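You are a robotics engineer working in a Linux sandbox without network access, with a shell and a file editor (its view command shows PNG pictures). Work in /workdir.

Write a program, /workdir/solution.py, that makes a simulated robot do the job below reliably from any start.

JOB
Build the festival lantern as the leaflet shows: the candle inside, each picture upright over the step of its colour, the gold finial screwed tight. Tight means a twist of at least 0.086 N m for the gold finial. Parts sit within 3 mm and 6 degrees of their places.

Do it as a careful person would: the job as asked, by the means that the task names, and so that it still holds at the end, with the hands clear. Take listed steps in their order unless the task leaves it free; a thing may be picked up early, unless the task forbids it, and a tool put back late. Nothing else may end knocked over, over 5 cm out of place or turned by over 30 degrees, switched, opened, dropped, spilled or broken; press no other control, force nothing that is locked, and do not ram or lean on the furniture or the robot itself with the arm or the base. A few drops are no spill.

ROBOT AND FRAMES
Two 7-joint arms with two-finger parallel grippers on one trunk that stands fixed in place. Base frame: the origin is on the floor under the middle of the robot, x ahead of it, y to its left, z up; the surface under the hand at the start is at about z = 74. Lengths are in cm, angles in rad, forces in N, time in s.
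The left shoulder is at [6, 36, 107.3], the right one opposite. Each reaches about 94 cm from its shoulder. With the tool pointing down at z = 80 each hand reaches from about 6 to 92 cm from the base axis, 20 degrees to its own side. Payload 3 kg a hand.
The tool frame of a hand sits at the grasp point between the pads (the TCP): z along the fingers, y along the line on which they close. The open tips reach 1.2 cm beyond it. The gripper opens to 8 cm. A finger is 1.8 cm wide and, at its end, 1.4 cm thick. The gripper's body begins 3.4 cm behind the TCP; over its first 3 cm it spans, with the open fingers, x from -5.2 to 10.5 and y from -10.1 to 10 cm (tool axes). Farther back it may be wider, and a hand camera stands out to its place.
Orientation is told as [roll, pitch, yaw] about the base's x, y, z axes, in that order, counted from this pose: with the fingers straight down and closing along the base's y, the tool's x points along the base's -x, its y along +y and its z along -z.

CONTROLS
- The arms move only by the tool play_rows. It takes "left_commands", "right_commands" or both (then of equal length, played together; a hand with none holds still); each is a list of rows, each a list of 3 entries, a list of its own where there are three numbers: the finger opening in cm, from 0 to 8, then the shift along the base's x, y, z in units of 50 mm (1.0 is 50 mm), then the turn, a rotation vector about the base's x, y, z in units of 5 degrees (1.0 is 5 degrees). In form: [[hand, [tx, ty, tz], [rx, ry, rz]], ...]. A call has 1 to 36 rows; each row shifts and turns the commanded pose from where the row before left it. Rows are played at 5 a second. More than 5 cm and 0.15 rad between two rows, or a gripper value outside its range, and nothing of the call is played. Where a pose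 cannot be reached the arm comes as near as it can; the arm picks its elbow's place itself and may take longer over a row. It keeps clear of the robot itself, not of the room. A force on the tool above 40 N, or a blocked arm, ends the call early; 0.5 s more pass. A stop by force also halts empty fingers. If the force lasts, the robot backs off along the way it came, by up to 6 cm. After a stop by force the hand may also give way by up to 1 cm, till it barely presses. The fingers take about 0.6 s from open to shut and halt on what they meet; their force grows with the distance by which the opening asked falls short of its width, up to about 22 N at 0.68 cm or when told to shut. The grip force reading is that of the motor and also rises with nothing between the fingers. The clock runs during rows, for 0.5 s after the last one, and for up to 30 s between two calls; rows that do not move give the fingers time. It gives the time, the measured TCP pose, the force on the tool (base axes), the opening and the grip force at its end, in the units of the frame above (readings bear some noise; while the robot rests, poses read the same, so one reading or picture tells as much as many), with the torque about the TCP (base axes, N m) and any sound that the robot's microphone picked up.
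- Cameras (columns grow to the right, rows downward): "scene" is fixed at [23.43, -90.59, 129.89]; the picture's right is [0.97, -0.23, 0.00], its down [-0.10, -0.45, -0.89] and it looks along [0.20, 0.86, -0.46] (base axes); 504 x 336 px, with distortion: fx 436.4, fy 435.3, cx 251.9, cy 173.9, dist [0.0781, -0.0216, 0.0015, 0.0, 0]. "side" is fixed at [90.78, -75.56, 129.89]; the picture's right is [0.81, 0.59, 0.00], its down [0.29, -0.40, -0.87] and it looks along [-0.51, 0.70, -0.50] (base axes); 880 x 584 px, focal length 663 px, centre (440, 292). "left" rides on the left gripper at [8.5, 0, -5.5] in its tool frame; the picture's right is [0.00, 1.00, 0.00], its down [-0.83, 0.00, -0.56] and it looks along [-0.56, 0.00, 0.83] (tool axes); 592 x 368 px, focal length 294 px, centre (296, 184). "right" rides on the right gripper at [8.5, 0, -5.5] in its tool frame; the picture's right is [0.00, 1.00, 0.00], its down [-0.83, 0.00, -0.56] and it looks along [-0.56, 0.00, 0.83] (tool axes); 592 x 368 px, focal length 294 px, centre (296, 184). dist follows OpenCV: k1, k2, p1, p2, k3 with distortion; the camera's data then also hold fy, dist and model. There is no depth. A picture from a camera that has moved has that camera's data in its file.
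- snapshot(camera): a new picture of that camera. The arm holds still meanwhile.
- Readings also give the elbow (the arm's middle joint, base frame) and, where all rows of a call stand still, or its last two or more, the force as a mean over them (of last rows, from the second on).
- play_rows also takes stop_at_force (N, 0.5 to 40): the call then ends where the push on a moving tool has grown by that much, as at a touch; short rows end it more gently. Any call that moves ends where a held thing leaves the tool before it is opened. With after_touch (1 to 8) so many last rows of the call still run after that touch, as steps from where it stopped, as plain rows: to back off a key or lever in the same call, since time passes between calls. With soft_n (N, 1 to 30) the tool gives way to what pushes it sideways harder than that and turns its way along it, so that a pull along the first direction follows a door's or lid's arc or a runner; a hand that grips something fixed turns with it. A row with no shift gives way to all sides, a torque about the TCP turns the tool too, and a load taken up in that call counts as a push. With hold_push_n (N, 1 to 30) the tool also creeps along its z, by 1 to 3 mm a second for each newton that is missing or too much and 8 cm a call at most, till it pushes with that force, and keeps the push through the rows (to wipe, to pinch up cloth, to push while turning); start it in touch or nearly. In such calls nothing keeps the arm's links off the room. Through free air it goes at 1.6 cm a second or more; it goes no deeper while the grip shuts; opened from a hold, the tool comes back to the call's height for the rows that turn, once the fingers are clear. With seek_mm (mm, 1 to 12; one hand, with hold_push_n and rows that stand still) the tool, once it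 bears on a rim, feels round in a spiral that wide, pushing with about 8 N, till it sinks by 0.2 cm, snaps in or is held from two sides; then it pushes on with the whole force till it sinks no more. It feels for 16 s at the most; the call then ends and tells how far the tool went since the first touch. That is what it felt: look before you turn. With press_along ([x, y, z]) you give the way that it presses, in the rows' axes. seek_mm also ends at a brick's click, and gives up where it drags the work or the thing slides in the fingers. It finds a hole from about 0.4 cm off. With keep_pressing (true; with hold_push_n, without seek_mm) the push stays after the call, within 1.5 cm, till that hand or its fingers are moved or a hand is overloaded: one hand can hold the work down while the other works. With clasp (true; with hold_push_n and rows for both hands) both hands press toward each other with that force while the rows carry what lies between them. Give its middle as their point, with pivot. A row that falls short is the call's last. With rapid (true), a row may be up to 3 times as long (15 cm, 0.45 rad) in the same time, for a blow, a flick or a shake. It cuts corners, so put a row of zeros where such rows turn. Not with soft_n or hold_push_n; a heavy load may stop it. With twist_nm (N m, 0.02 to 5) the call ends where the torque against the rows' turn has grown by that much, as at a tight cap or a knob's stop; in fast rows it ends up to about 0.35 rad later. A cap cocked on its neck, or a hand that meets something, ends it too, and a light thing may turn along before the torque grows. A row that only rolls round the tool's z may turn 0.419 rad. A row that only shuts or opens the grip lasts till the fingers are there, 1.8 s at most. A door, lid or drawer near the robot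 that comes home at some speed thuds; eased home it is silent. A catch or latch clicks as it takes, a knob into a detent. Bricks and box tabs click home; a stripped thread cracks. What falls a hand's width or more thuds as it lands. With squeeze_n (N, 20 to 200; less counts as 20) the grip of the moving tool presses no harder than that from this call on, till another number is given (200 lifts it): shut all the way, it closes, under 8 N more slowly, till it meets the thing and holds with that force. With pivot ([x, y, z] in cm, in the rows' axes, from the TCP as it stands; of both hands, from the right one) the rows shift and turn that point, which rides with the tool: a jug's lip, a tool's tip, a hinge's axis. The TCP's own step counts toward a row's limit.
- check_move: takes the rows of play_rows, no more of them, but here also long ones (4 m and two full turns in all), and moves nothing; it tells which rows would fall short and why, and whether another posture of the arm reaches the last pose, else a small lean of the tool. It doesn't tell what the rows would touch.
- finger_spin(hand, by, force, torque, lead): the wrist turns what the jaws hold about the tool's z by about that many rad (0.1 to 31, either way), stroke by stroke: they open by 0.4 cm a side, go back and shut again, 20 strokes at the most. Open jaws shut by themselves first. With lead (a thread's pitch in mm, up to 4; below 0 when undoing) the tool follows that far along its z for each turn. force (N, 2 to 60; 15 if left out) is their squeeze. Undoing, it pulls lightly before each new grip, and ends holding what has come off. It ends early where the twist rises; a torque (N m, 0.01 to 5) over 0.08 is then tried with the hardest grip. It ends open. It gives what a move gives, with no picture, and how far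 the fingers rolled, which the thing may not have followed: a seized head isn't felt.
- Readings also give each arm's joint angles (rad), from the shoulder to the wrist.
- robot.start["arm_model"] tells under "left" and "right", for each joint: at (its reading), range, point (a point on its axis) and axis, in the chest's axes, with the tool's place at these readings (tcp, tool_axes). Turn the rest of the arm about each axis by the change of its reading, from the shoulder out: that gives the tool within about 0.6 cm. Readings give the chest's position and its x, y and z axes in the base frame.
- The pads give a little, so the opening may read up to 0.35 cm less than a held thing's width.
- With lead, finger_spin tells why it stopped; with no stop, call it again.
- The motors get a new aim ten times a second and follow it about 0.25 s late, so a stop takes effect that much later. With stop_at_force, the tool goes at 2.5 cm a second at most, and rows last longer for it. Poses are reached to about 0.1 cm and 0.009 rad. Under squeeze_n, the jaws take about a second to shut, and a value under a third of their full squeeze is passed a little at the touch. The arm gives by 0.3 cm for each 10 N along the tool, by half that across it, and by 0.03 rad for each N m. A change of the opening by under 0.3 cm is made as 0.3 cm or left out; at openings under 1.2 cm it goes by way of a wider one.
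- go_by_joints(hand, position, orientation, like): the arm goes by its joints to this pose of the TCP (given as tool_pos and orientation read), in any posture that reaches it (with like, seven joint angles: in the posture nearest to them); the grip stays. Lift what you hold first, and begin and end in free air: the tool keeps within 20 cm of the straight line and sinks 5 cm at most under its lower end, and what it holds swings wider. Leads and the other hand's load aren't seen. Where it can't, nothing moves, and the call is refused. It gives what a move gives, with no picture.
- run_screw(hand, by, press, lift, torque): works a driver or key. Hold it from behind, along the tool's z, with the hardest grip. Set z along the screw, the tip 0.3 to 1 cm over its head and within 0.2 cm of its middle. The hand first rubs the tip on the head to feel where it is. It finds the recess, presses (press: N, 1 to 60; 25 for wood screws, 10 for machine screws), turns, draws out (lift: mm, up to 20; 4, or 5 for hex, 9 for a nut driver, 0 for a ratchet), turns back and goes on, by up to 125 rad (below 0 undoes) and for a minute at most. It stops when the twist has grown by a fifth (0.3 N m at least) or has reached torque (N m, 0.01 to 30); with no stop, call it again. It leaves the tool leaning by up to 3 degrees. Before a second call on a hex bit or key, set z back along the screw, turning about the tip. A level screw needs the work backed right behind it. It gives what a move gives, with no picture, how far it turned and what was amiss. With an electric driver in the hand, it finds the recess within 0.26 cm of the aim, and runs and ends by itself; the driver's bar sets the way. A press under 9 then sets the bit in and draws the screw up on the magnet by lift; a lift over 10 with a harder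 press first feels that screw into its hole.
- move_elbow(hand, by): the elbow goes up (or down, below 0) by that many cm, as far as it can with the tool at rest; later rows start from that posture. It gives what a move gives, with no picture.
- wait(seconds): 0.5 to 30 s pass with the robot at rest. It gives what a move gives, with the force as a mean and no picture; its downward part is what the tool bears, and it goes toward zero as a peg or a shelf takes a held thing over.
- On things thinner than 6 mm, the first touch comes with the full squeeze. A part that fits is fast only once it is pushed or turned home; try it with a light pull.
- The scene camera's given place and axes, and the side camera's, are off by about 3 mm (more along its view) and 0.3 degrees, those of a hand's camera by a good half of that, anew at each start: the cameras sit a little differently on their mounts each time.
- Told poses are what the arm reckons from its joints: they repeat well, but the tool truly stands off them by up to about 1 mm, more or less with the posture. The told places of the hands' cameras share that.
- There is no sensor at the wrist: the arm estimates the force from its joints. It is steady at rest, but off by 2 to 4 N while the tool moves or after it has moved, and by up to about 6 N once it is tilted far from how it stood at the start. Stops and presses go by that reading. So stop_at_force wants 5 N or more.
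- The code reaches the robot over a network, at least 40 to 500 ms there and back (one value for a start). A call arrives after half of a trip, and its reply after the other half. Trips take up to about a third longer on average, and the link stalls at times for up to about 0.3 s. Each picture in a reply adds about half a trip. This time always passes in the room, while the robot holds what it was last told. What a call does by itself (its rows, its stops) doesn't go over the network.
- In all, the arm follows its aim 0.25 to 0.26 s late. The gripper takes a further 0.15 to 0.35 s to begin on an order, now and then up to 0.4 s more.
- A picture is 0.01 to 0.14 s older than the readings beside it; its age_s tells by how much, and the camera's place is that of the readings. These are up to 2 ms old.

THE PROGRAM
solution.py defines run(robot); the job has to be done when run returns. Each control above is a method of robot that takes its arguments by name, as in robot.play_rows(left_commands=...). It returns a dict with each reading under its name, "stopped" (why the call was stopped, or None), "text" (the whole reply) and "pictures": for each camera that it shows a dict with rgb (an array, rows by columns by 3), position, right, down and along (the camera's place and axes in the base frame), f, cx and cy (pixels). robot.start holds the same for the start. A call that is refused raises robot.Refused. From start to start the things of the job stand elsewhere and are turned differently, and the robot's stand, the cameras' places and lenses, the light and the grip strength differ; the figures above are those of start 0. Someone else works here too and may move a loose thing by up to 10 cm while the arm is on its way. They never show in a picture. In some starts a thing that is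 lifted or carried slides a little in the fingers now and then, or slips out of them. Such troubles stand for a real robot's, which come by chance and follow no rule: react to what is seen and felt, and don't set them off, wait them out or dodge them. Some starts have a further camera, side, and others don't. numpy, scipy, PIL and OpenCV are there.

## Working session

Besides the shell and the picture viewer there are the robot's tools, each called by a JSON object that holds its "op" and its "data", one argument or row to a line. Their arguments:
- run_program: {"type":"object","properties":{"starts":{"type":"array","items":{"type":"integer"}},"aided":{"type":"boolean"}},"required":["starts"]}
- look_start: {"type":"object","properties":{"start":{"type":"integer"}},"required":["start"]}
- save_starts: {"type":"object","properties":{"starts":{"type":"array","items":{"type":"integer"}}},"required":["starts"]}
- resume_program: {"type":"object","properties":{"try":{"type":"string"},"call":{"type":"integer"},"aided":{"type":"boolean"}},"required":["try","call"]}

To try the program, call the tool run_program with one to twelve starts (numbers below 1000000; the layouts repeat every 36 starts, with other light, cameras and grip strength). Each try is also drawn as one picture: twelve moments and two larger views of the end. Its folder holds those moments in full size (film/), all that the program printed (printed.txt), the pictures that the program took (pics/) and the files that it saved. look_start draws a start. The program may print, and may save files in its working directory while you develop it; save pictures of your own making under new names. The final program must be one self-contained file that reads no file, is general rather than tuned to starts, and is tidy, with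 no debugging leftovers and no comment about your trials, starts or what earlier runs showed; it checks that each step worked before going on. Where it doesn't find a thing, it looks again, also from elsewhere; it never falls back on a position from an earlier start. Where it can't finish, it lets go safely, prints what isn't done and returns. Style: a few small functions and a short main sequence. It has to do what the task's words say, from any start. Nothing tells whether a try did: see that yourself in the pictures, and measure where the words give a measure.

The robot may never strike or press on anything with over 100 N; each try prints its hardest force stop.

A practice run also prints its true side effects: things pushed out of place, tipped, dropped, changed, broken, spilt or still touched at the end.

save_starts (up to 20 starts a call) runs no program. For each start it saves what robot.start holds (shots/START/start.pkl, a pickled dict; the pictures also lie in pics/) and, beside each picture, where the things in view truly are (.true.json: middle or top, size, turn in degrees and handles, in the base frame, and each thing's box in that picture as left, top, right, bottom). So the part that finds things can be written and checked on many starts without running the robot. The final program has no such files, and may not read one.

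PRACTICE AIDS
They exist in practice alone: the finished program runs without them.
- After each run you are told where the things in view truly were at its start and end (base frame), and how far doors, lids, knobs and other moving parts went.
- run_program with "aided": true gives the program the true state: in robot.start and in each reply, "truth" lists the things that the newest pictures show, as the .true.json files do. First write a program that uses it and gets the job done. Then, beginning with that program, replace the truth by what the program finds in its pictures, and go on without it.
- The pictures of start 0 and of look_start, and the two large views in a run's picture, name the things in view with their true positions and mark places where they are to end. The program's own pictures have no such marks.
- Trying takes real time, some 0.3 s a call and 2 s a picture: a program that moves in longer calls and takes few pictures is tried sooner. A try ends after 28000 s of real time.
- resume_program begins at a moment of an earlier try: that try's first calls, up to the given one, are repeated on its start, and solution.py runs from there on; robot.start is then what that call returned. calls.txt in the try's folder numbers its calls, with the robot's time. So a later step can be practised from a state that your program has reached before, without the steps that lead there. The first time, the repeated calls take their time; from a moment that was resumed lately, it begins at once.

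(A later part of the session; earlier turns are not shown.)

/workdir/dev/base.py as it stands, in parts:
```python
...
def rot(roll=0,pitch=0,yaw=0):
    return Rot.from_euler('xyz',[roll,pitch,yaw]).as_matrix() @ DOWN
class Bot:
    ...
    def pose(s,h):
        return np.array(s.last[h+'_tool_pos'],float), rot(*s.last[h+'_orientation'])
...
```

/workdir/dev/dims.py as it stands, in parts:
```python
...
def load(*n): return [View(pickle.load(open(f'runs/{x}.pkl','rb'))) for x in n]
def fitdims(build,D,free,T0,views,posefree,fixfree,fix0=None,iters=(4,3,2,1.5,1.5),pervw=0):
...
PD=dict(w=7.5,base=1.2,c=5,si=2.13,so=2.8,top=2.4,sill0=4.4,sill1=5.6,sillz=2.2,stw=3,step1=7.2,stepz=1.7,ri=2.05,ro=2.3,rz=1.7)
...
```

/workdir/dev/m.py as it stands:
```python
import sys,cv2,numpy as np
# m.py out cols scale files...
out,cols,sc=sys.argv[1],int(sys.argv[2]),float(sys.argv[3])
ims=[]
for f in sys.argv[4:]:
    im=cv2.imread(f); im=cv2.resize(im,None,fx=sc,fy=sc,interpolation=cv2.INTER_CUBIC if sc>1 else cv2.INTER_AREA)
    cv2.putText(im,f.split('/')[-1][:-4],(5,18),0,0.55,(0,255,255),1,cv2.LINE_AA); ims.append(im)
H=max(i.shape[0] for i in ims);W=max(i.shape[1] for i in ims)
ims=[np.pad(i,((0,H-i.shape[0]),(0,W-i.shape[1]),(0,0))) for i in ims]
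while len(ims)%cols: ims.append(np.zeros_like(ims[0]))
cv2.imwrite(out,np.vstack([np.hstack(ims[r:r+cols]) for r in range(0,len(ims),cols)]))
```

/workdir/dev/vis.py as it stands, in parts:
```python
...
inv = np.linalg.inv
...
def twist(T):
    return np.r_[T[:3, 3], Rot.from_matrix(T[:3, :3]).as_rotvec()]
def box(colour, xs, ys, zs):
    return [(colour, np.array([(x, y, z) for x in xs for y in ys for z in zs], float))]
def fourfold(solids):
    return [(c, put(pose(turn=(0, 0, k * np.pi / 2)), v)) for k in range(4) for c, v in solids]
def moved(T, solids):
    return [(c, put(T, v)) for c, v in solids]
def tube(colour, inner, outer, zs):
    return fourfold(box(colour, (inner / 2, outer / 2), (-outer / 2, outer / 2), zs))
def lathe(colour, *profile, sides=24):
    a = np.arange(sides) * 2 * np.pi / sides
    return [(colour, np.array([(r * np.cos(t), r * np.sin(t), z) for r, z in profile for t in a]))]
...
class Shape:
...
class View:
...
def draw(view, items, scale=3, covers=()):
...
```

View /workdir/dev/a.png

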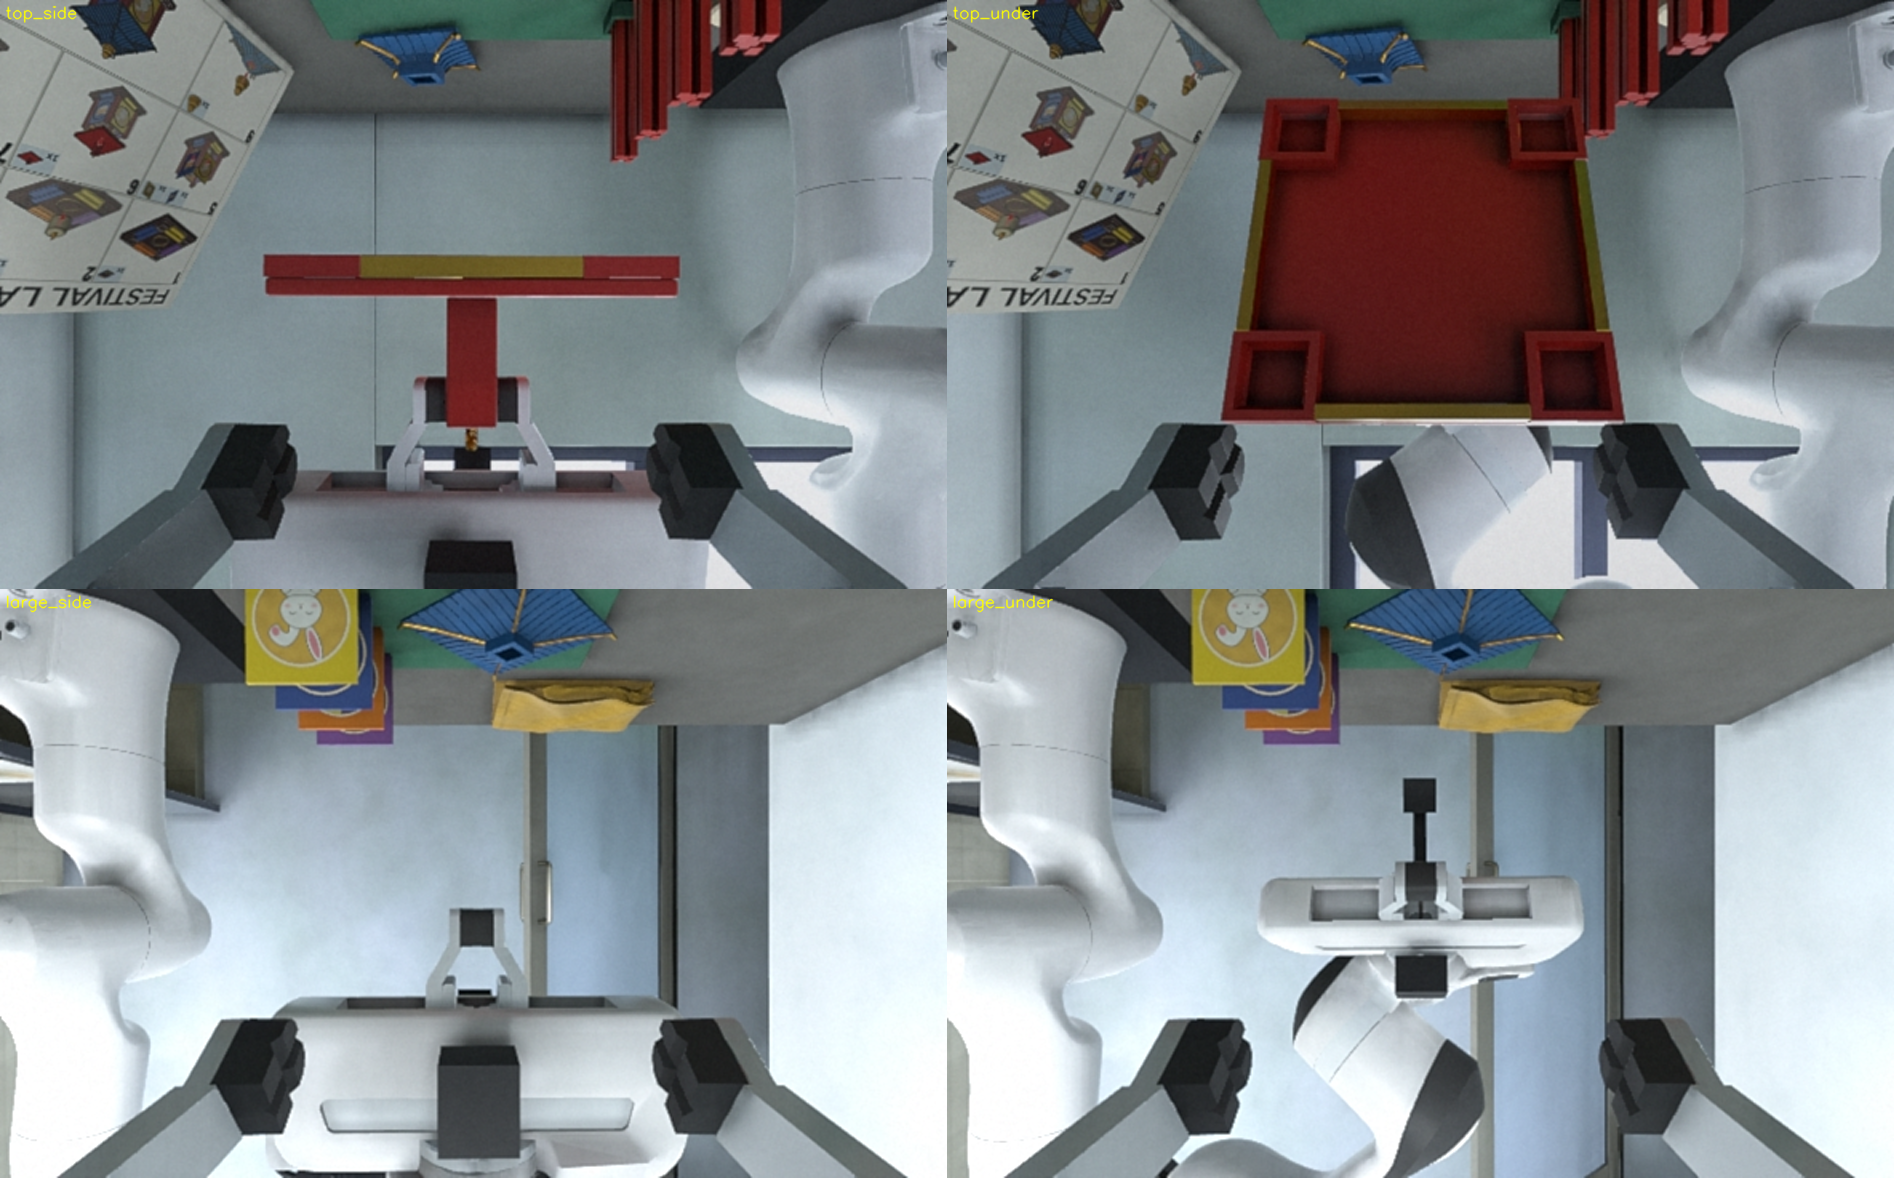

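```bash
cd /workdir; d=runs/010_start0; python dev/m.py dev/a.png 3 1 $d/{R5,G0,G1,G2,G3,large_pre,large_at,top_at,top_hand}.png; sed -n 28,50p $d/calls.txt
```

```text
28 44.9 s play_rows
29 46.9 s play_rows
30 47.1 s snapshot
31 51.6 s play_rows
32 55.1 s play_rows
33 55.4 s snapshot
34 58.2 s play_rows
35 58.5 s snapshot
36 62.3 s play_rows
37 66.1 s play_rows
38 67.9 s play_rows
39 69.5 s play_rows
40 71.2 s play_rows
41 73.3 s play_rows
42 74.8 s play_rows
43 77.2 s play_rows
44 80.4 s play_rows
45 80.7 s snapshot
46 82.6 s play_rows
47 82.9 s snapshot
48 85.5 s play_rows
49 85.8 s snapshot
50 90.1 s play_rows
```

View /workdir/dev/a.png

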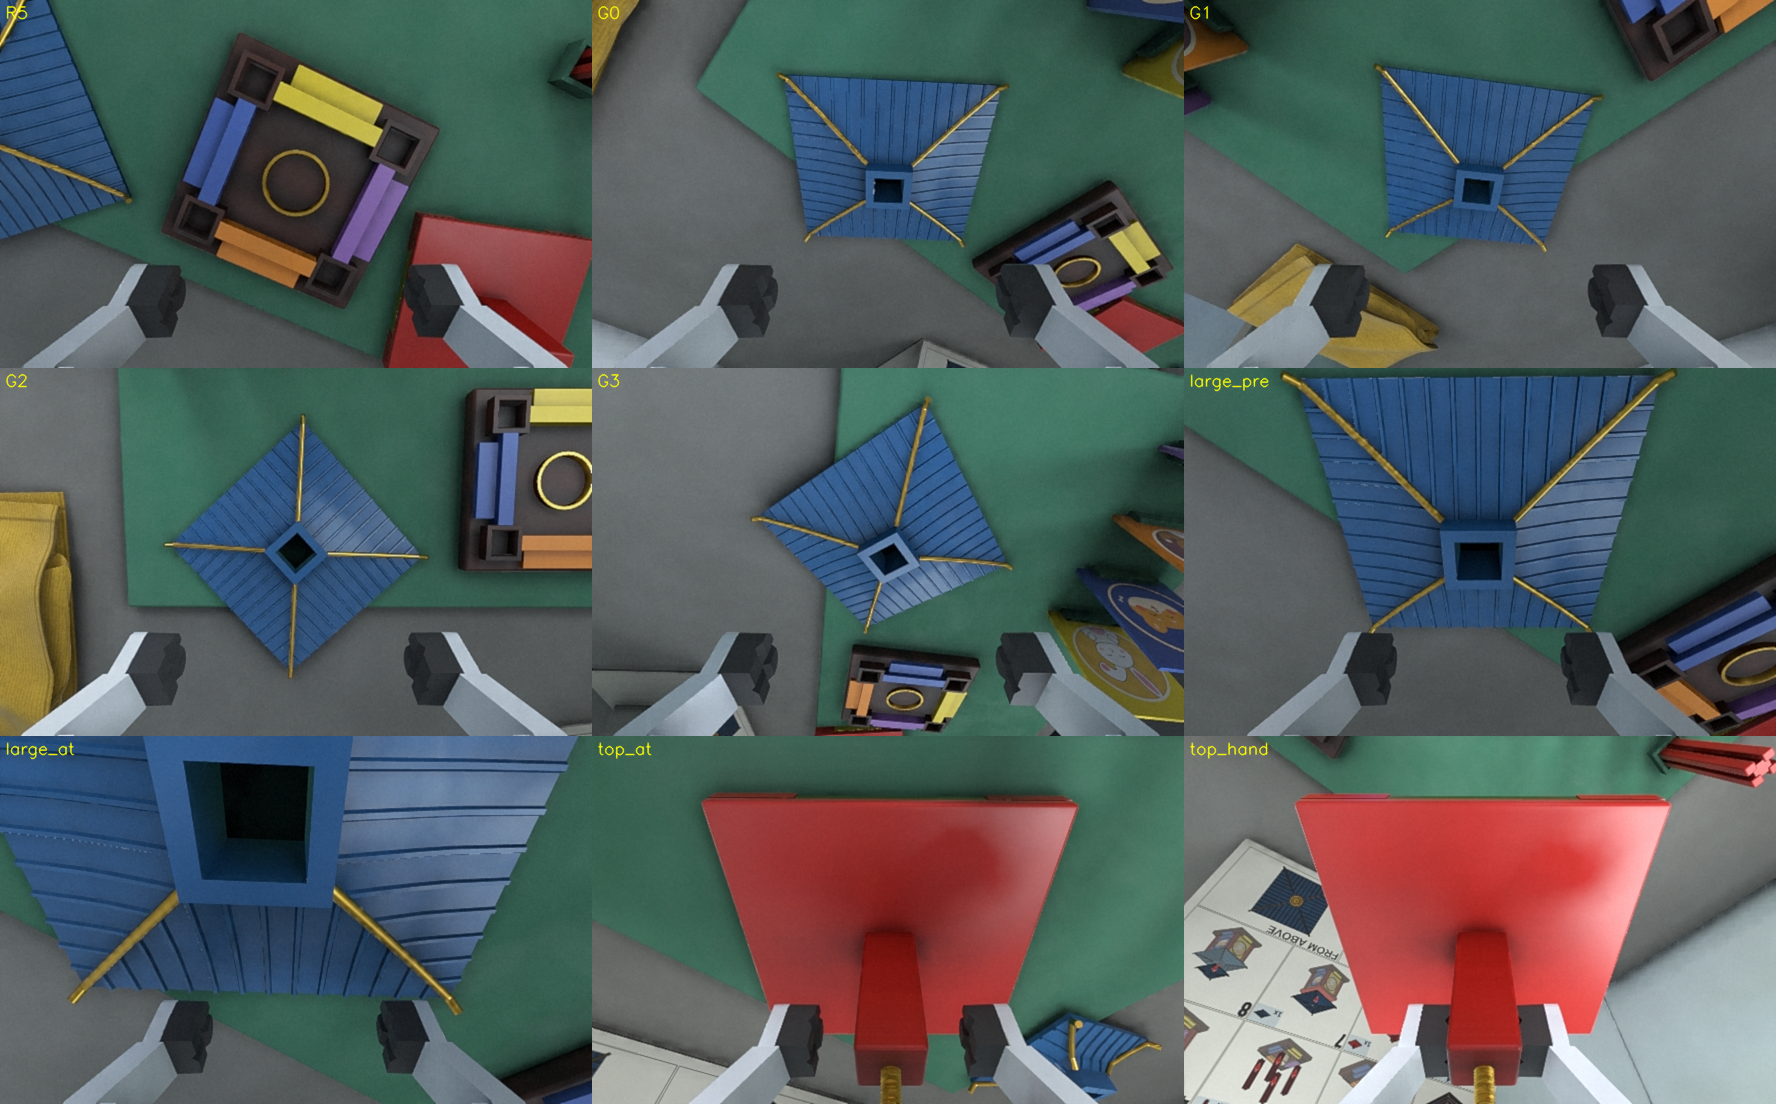

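```bash
cd /workdir; cat > dev/dims3.py <<'E'
import sys; sys.path.insert(0,'dev')
from dims import *
PD.update(sillz=2.35,step1=7.1,stepz=1.9,ri=2.06,rz=1.9)
def load2(names,usetool):
    out=[];M=[]
    for n in names:
        p=pickle.load(open(f'runs/010_start0/{n}.pkl','rb')); v=View(p)
        t=np.eye(4); t[:3,3],t[:3,:3]=p['tool']; v.tool=t; M.append(inv(t)@v.T); out.append(v)
    if usetool is not None:
        for v in out: v.T=v.tool@usetool
    return out,M
if __name__=='__main__':
  for s in 'LR':
    names=[f'{s}{i}' for i in range(6)]
    vs,M=load2(names,None)
    for m in M: print(twist(m))
    for mode in (None,M[0]):
        vs,_=load2(names,mode)
        T0=pose((48.5,-6.2,75.2),(0,0,-np.pi/2))
        D,T,fix=fitdims(plinth,PD,[],T0,vs,np.array([1,1,1,0,0,1]),np.ones(6),iters=(6,5,4,3,2,1.5))
        D,T,fix=fitdims(plinth,D,[k for k in PD if k not in('c','top')],T,vs,np.array([1,1,1,0,0,1]),np.ones(6),fix,iters=(3,2,1.5,1.5))
        if mode is None: pickle.dump(fix,open(f'dev/fix{s}0.pkl','wb'))
        import io,contextlib
        for v in vs:
            with contextlib.redirect_stdout(io.StringIO()):
                _,T1,_=fitdims(plinth,D,[],T,[v],np.array([1,1,1,0,0,1]),np.zeros(6),fix,iters=(2,1.5))
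            print('    ',twist(inv(T)@T1)[[0,1,2,5]])
E
python dev/dims3.py | sed 's/np.float64//g'
```

```text
[ 8.535  0.047 -5.447 -0.467 -0.464  1.522]
[ 8.558  0.07  -5.453 -0.467 -0.465  1.523]
[ 8.628  0.005 -5.502 -0.467 -0.465  1.517]
[ 8.461  0.134 -5.514 -0.467 -0.467  1.524]
[ 8.564  0.063 -5.478 -0.468 -0.468  1.521]
[ 8.568  0.068 -5.378 -0.47  -0.468  1.519]
{}
pose [48.487 -6.075 75.194 -0.    -0.    -1.572] fix [-0.111 -0.167 -0.239 -0.     0.001  0.   ] med 0.22911449757344826
{'w': (7.403), 'base': (1.391), 'si': (2.126), 'so': (2.809), 'sill0': (4.391), 'sill1': (5.597), 'sillz': (2.376), 'stw': (3.015), 'step1': (7.11), 'stepz': (1.891), 'ri': (2.052), 'ro': (2.311), 'rz': (1.899)}
pose [48.488 -6.07  75.184  0.     0.    -1.57 ] fix [-0.118 -0.18  -0.217 -0.001  0.001 -0.001] med 0.18676173209156843
     [ 0.005 -0.002  0.033  0.   ]
     [-0.007  0.001 -0.004 -0.   ]
     [ 0.003  0.001 -0.001  0.   ]
     [ 0.005 -0.004  0.015 -0.   ]
     [ 0.003  0.013 -0.03  -0.   ]
     [ 0.003 -0.002 -0.007  0.   ]
{}
pose [48.482 -6.167 75.185 -0.    -0.    -1.577] fix [-0.072 -0.146 -0.239 -0.001 -0.003  0.004] med 0.34921252646995526
{'w': (7.36), 'base': (1.367), 'si': (2.119), 'so': (2.809), 'sill0': (4.391), 'sill1': (5.597), 'sillz': (2.367), 'stw': (3.018), 'step1': (7.119), 'stepz': (1.861), 'ri': (2.048), 'ro': (2.304), 'rz': (1.904)}
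pose [48.478 -6.157 75.155 -0.    -0.    -1.577] fix [-0.065 -0.176 -0.175 -0.002 -0.003  0.004] med 0.30173956177603145
     [0.024 0.026 0.023 0.002]
     [-0.008  0.048  0.019  0.001]
     [ 0.028 -0.02  -0.02  -0.004]
     [ 0.005  0.018 -0.042  0.001]
     [-0.022 -0.001 -0.049  0.   ]
     [-0.019 -0.012  0.023 -0.   ]
[ 8.569 -0.011 -5.567 -0.468 -0.465  1.521]
[ 8.559 -0.066 -5.623 -0.467 -0.465  1.521]
[ 8.54   0.041 -5.686 -0.469 -0.468  1.525]
[ 8.5   -0.06  -5.593 -0.467 -0.467  1.519]
[ 8.533 -0.024 -5.59  -0.469 -0.467  1.522]
[ 8.597 -0.045 -5.51  -0.471 -0.468  1.522]
{}
pose [48.425 -6.218 75.245 -0.    -0.    -1.572] fix [ 0.089 -0.071 -0.151 -0.    -0.002  0.001] med 0.22563639203107755
{'w': (7.393), 'base': (1.42), 'si': (2.13), 'so': (2.809), 'sill0': (4.392), 'sill1': (5.596), 'sillz': (2.38), 'stw': (3.011), 'step1': (7.108), 'stepz': (1.897), 'ri': (2.055), 'ro': (2.311), 'rz': (1.901)}
pose [48.423 -6.219 75.237  0.     0.    -1.57 ] fix [ 0.078 -0.079 -0.134 -0.001 -0.001 -0.001] med 0.19283018261134544
     [-0.012 -0.003  0.05   0.   ]
     [ 0.005  0.009 -0.003 -0.   ]
     [ 0.021  0.004  0.024 -0.   ]
     [ 0.018  0.01  -0.03   0.   ]
     [-0.006  0.019 -0.03   0.   ]
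     [-0.01  -0.007  0.004 -0.   ]
{}
pose [48.471 -6.21  75.155  0.     0.    -1.56 ] fix [-0.022 -0.091 -0.057 -0.003  0.    -0.01 ] med 0.31334268048148317
{'w': (7.369), 'base': (1.401), 'si': (2.122), 'so': (2.807), 'sill0': (4.395), 'sill1': (5.597), 'sillz': (2.372), 'stw': (3.008), 'step1': (7.106), 'stepz': (1.893), 'ri': (2.057), 'ro': (2.309), 'rz': (1.885)}
pose [48.471 -6.228 75.131  0.     0.    -1.554] fix [-0.04  -0.111 -0.002 -0.004  0.001 -0.015] med 0.28684207180711496
     [ 0.008  0.035  0.04  -0.001]
     [-0.035  0.049  0.007 -0.001]
     [ 0.002  0.002 -0.071  0.003]
     [ 0.016 -0.008 -0.027 -0.002]
     [-0.015 -0.002 -0.011 -0.   ]
     [-0.001 -0.012  0.027  0.   ]
```

```bash
cd /workdir; cat > dev/dims2.py <<'E'
import sys; sys.path.insert(0,'dev')
from dims import *
fL=pickle.load(open('dev/fixL0.pkl','rb')); fR=pickle.load(open('dev/fixR0.pkl','rb'))
def frame(D):
    s=box('red',(-D['w'],D['w']),(-D['w'],D['w']),(D['z0'],D['z1']))+box('red',(-D['c'],D['c']),(-D['c'],D['c']),(D['z1'],D['zc']))
    s+=fourfold(moved(pose((5,5,0)),tube('red',D['si'],D['so'],(0,D['z0']))))+fourfold(box('gold',(D['g0'],D['g1']),(-3.5,3.5),(0,D['z0']-.05)))
    return s+lathe('gold',(D['r'],D['zc']),(D['r'],D['zs']),sides=12)
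FD=dict(w=6.5,z0=.8,z1=1.3,c=1.1,zc=7.1,si=2.2,so=3.0,r=.3,zs=8.2,g0=6.1,g1=6.5)
L=lambda *n: load(*['010_start0/'+x for x in n])
vs=L('F0','F1','F2','F3','top_pre','top_at')
T0=pose((50.45,15.95,75.2),(0,0,np.radians(41)))
D,T,fix=fitdims(frame,FD,[],T0,vs,np.array([1,1,0,0,0,1]),np.zeros(6),fL,iters=(6,5,4))
D,T,fix=fitdims(frame,D,['z1','zc','zs','w','c','r'],T,vs,np.array([1,1,0,0,0,1]),np.zeros(6),fix,iters=(4,4,3,3,2,1.5,1.5))
ims=[draw(v,[(Shape(frame(D)),T)],2)[:,120:1070] for v in (vs[0],vs[5])]
for n,free in (('top_side',['z0','z1','zc','zs','so']),('top_under',['si','so','g0','g1'])):
    v=L(n)[0]
    tool=np.eye(4)
    if n=='top_side': tool[:3,3]=[46.09,7.99,104]; tool[:3,:3]=[[0,1,0],[1,0,0],[0,0,-1]]
    else: tool[:3,3]=[45.96,10.03,99.05]; tool[:3,:3]=Rot.from_matrix([[0,1,0],[.3389,0,-.9408],[-.9408,0,-.3389]]).as_matrix()
    T1=tool@pose((0,0,6.3),(np.pi,0,0))
    D1,T1,_=fitdims(frame,D,[],T1,[v],np.ones(6),np.zeros(6),fR,iters=(8,6,4,3))
    D1,T1,_=fitdims(frame,D,free,T1,[v],np.ones(6),np.zeros(6),fR,iters=(4,3,2,2))
    print(twist(inv(tool)@T1))
    ims.append(draw(v,[(Shape(frame(D1)),T1)],3)[150:886,420:1370])
cv2.imwrite('dev/a.png',np.vstack([np.hstack(ims[:2]),np.hstack(ims[2:])]))
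def roof(D):
    w=D['w']; c=D['c']
    return box('blue',(-w,w),(-w,w),(0,D['e']))+tube('blue',D['hole'],2*c,(D['z0'],D['z1']))
RD=dict(w=7.8,c=1.8,e=.3,hole=2.3,z0=1.95,z1=3.0)
vs=L('G0','G1','G2','G3','large_pre')+load('004_start0/lr0','004_start0/lr1')
T0=pose((54.25,-27.9,75.2),(0,0,np.radians(132)))
D,T,fix=fitdims(roof,RD,[],T0,vs,np.array([1,1,0,0,0,1]),np.zeros(6),fR,iters=(6,5,4))
D,T,fix=fitdims(roof,D,['w','c','hole','z1','e'],T,vs,np.array([1,1,0,0,0,1]),np.zeros(6),fix,iters=(3,3,2,1.5,1.5))
ims=[draw(v,[(Shape(roof(D)),T)],2)[:,120:1070] for v in (vs[0],vs[4],vs[5],vs[6])]
cv2.imwrite('dev/b.png',np.vstack([np.hstack(ims[:2]),np.hstack(ims[2:])]))
E
python dev/dims2.py | sed 's/np.float64//g'; python - <<'E'
import pickle,numpy as np,sys
sys.path.insert(0,'dev')
from vis import *; from base import rot
M=[]
for i in range(36):
    s=pickle.load(open(f'shots/{i}/start.pkl','rb'))
    for h in('left','right'):
        t=np.eye(4); t[:3,3]=s[h+'_tool_pos']; t[:3,:3]=rot(*s[h+'_orientation'])
        M.append(inv(t)@View(s['pictures'][h]).T)
M=np.array(M); print(M.mean(0).round(4), M.std(0).round(4))
E
```

```text
{}
pose [50.494 16.028 75.2    0.     0.     0.712] fix [-0.118 -0.18  -0.217 -0.001  0.001 -0.001] med 0.5144648225666799
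{'z1': (1.252), 'zc': (6.96), 'zs': (8.029), 'w': (6.484), 'c': (1.062), 'r': (0.299)}
pose [50.49  16.031 75.2    0.     0.     0.712] fix [-0.118 -0.18  -0.217 -0.001  0.001 -0.001] med 0.2618540501663631
{}
pose [46.077  8.086 97.836  0.001 -0.002  1.565] fix [ 0.078 -0.079 -0.134 -0.001 -0.001 -0.001] med 0.15454797001788734
{'z0': (0.797), 'z1': (1.273), 'zc': (6.845), 'zs': (7.832), 'so': (3.017)}
pose [46.044  8.081 97.882  0.012 -0.002  1.572] fix [ 0.078 -0.079 -0.134 -0.001 -0.001 -0.001] med 0.2636004285735254
[ 0.091 -0.046  6.118 -3.135  0.001  0.013]
{}
pose [45.897  4.322 96.996 -0.938  0.946  1.35 ] fix [ 0.078 -0.079 -0.134 -0.001 -0.001 -0.001] med 0.6461232566920785
{'si': (2.296), 'so': (2.992), 'g0': (5.958), 'g1': (6.43)}
pose [45.902  4.191 97.028 -0.947  0.948  1.352] fix [ 0.078 -0.079 -0.134 -0.001 -0.001 -0.001] med 0.1919515942068699
[-0.076 -0.058  6.178 -3.14  -0.002  0.006]
{}
pose [ 54.245 -27.913  75.2     0.      0.      2.309] fix [ 0.078 -0.079 -0.134 -0.001 -0.001 -0.001] med 0.5190714901641797
{'w': (7.792), 'c': (1.817), 'hole': (2.293), 'z1': (3.062), 'e': (0.404)}
pose [ 54.224 -27.918  75.2     0.      0.      2.31 ] fix [ 0.078 -0.079 -0.134 -0.001 -0.001 -0.001] med 0.3127451162094985
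[[-0.0000e+00 -8.2710e-01 -5.6210e-01  8.5137e+00]
 [ 1.0000e+00 -1.0000e-04  2.0000e-04  5.3000e-03]
 [-3.0000e-04 -5.6210e-01  8.2710e-01 -5.5343e+00]
 [ 0.0000e+00  0.0000e+00  0.0000e+00  1.0000e+00]] [[0.0009 0.0005 0.0007 0.0531]
 [0.     0.0009 0.001  0.0552]
 [0.0009 0.0007 0.0005 0.0627]
 [0.     0.     0.     0.    ]]
```

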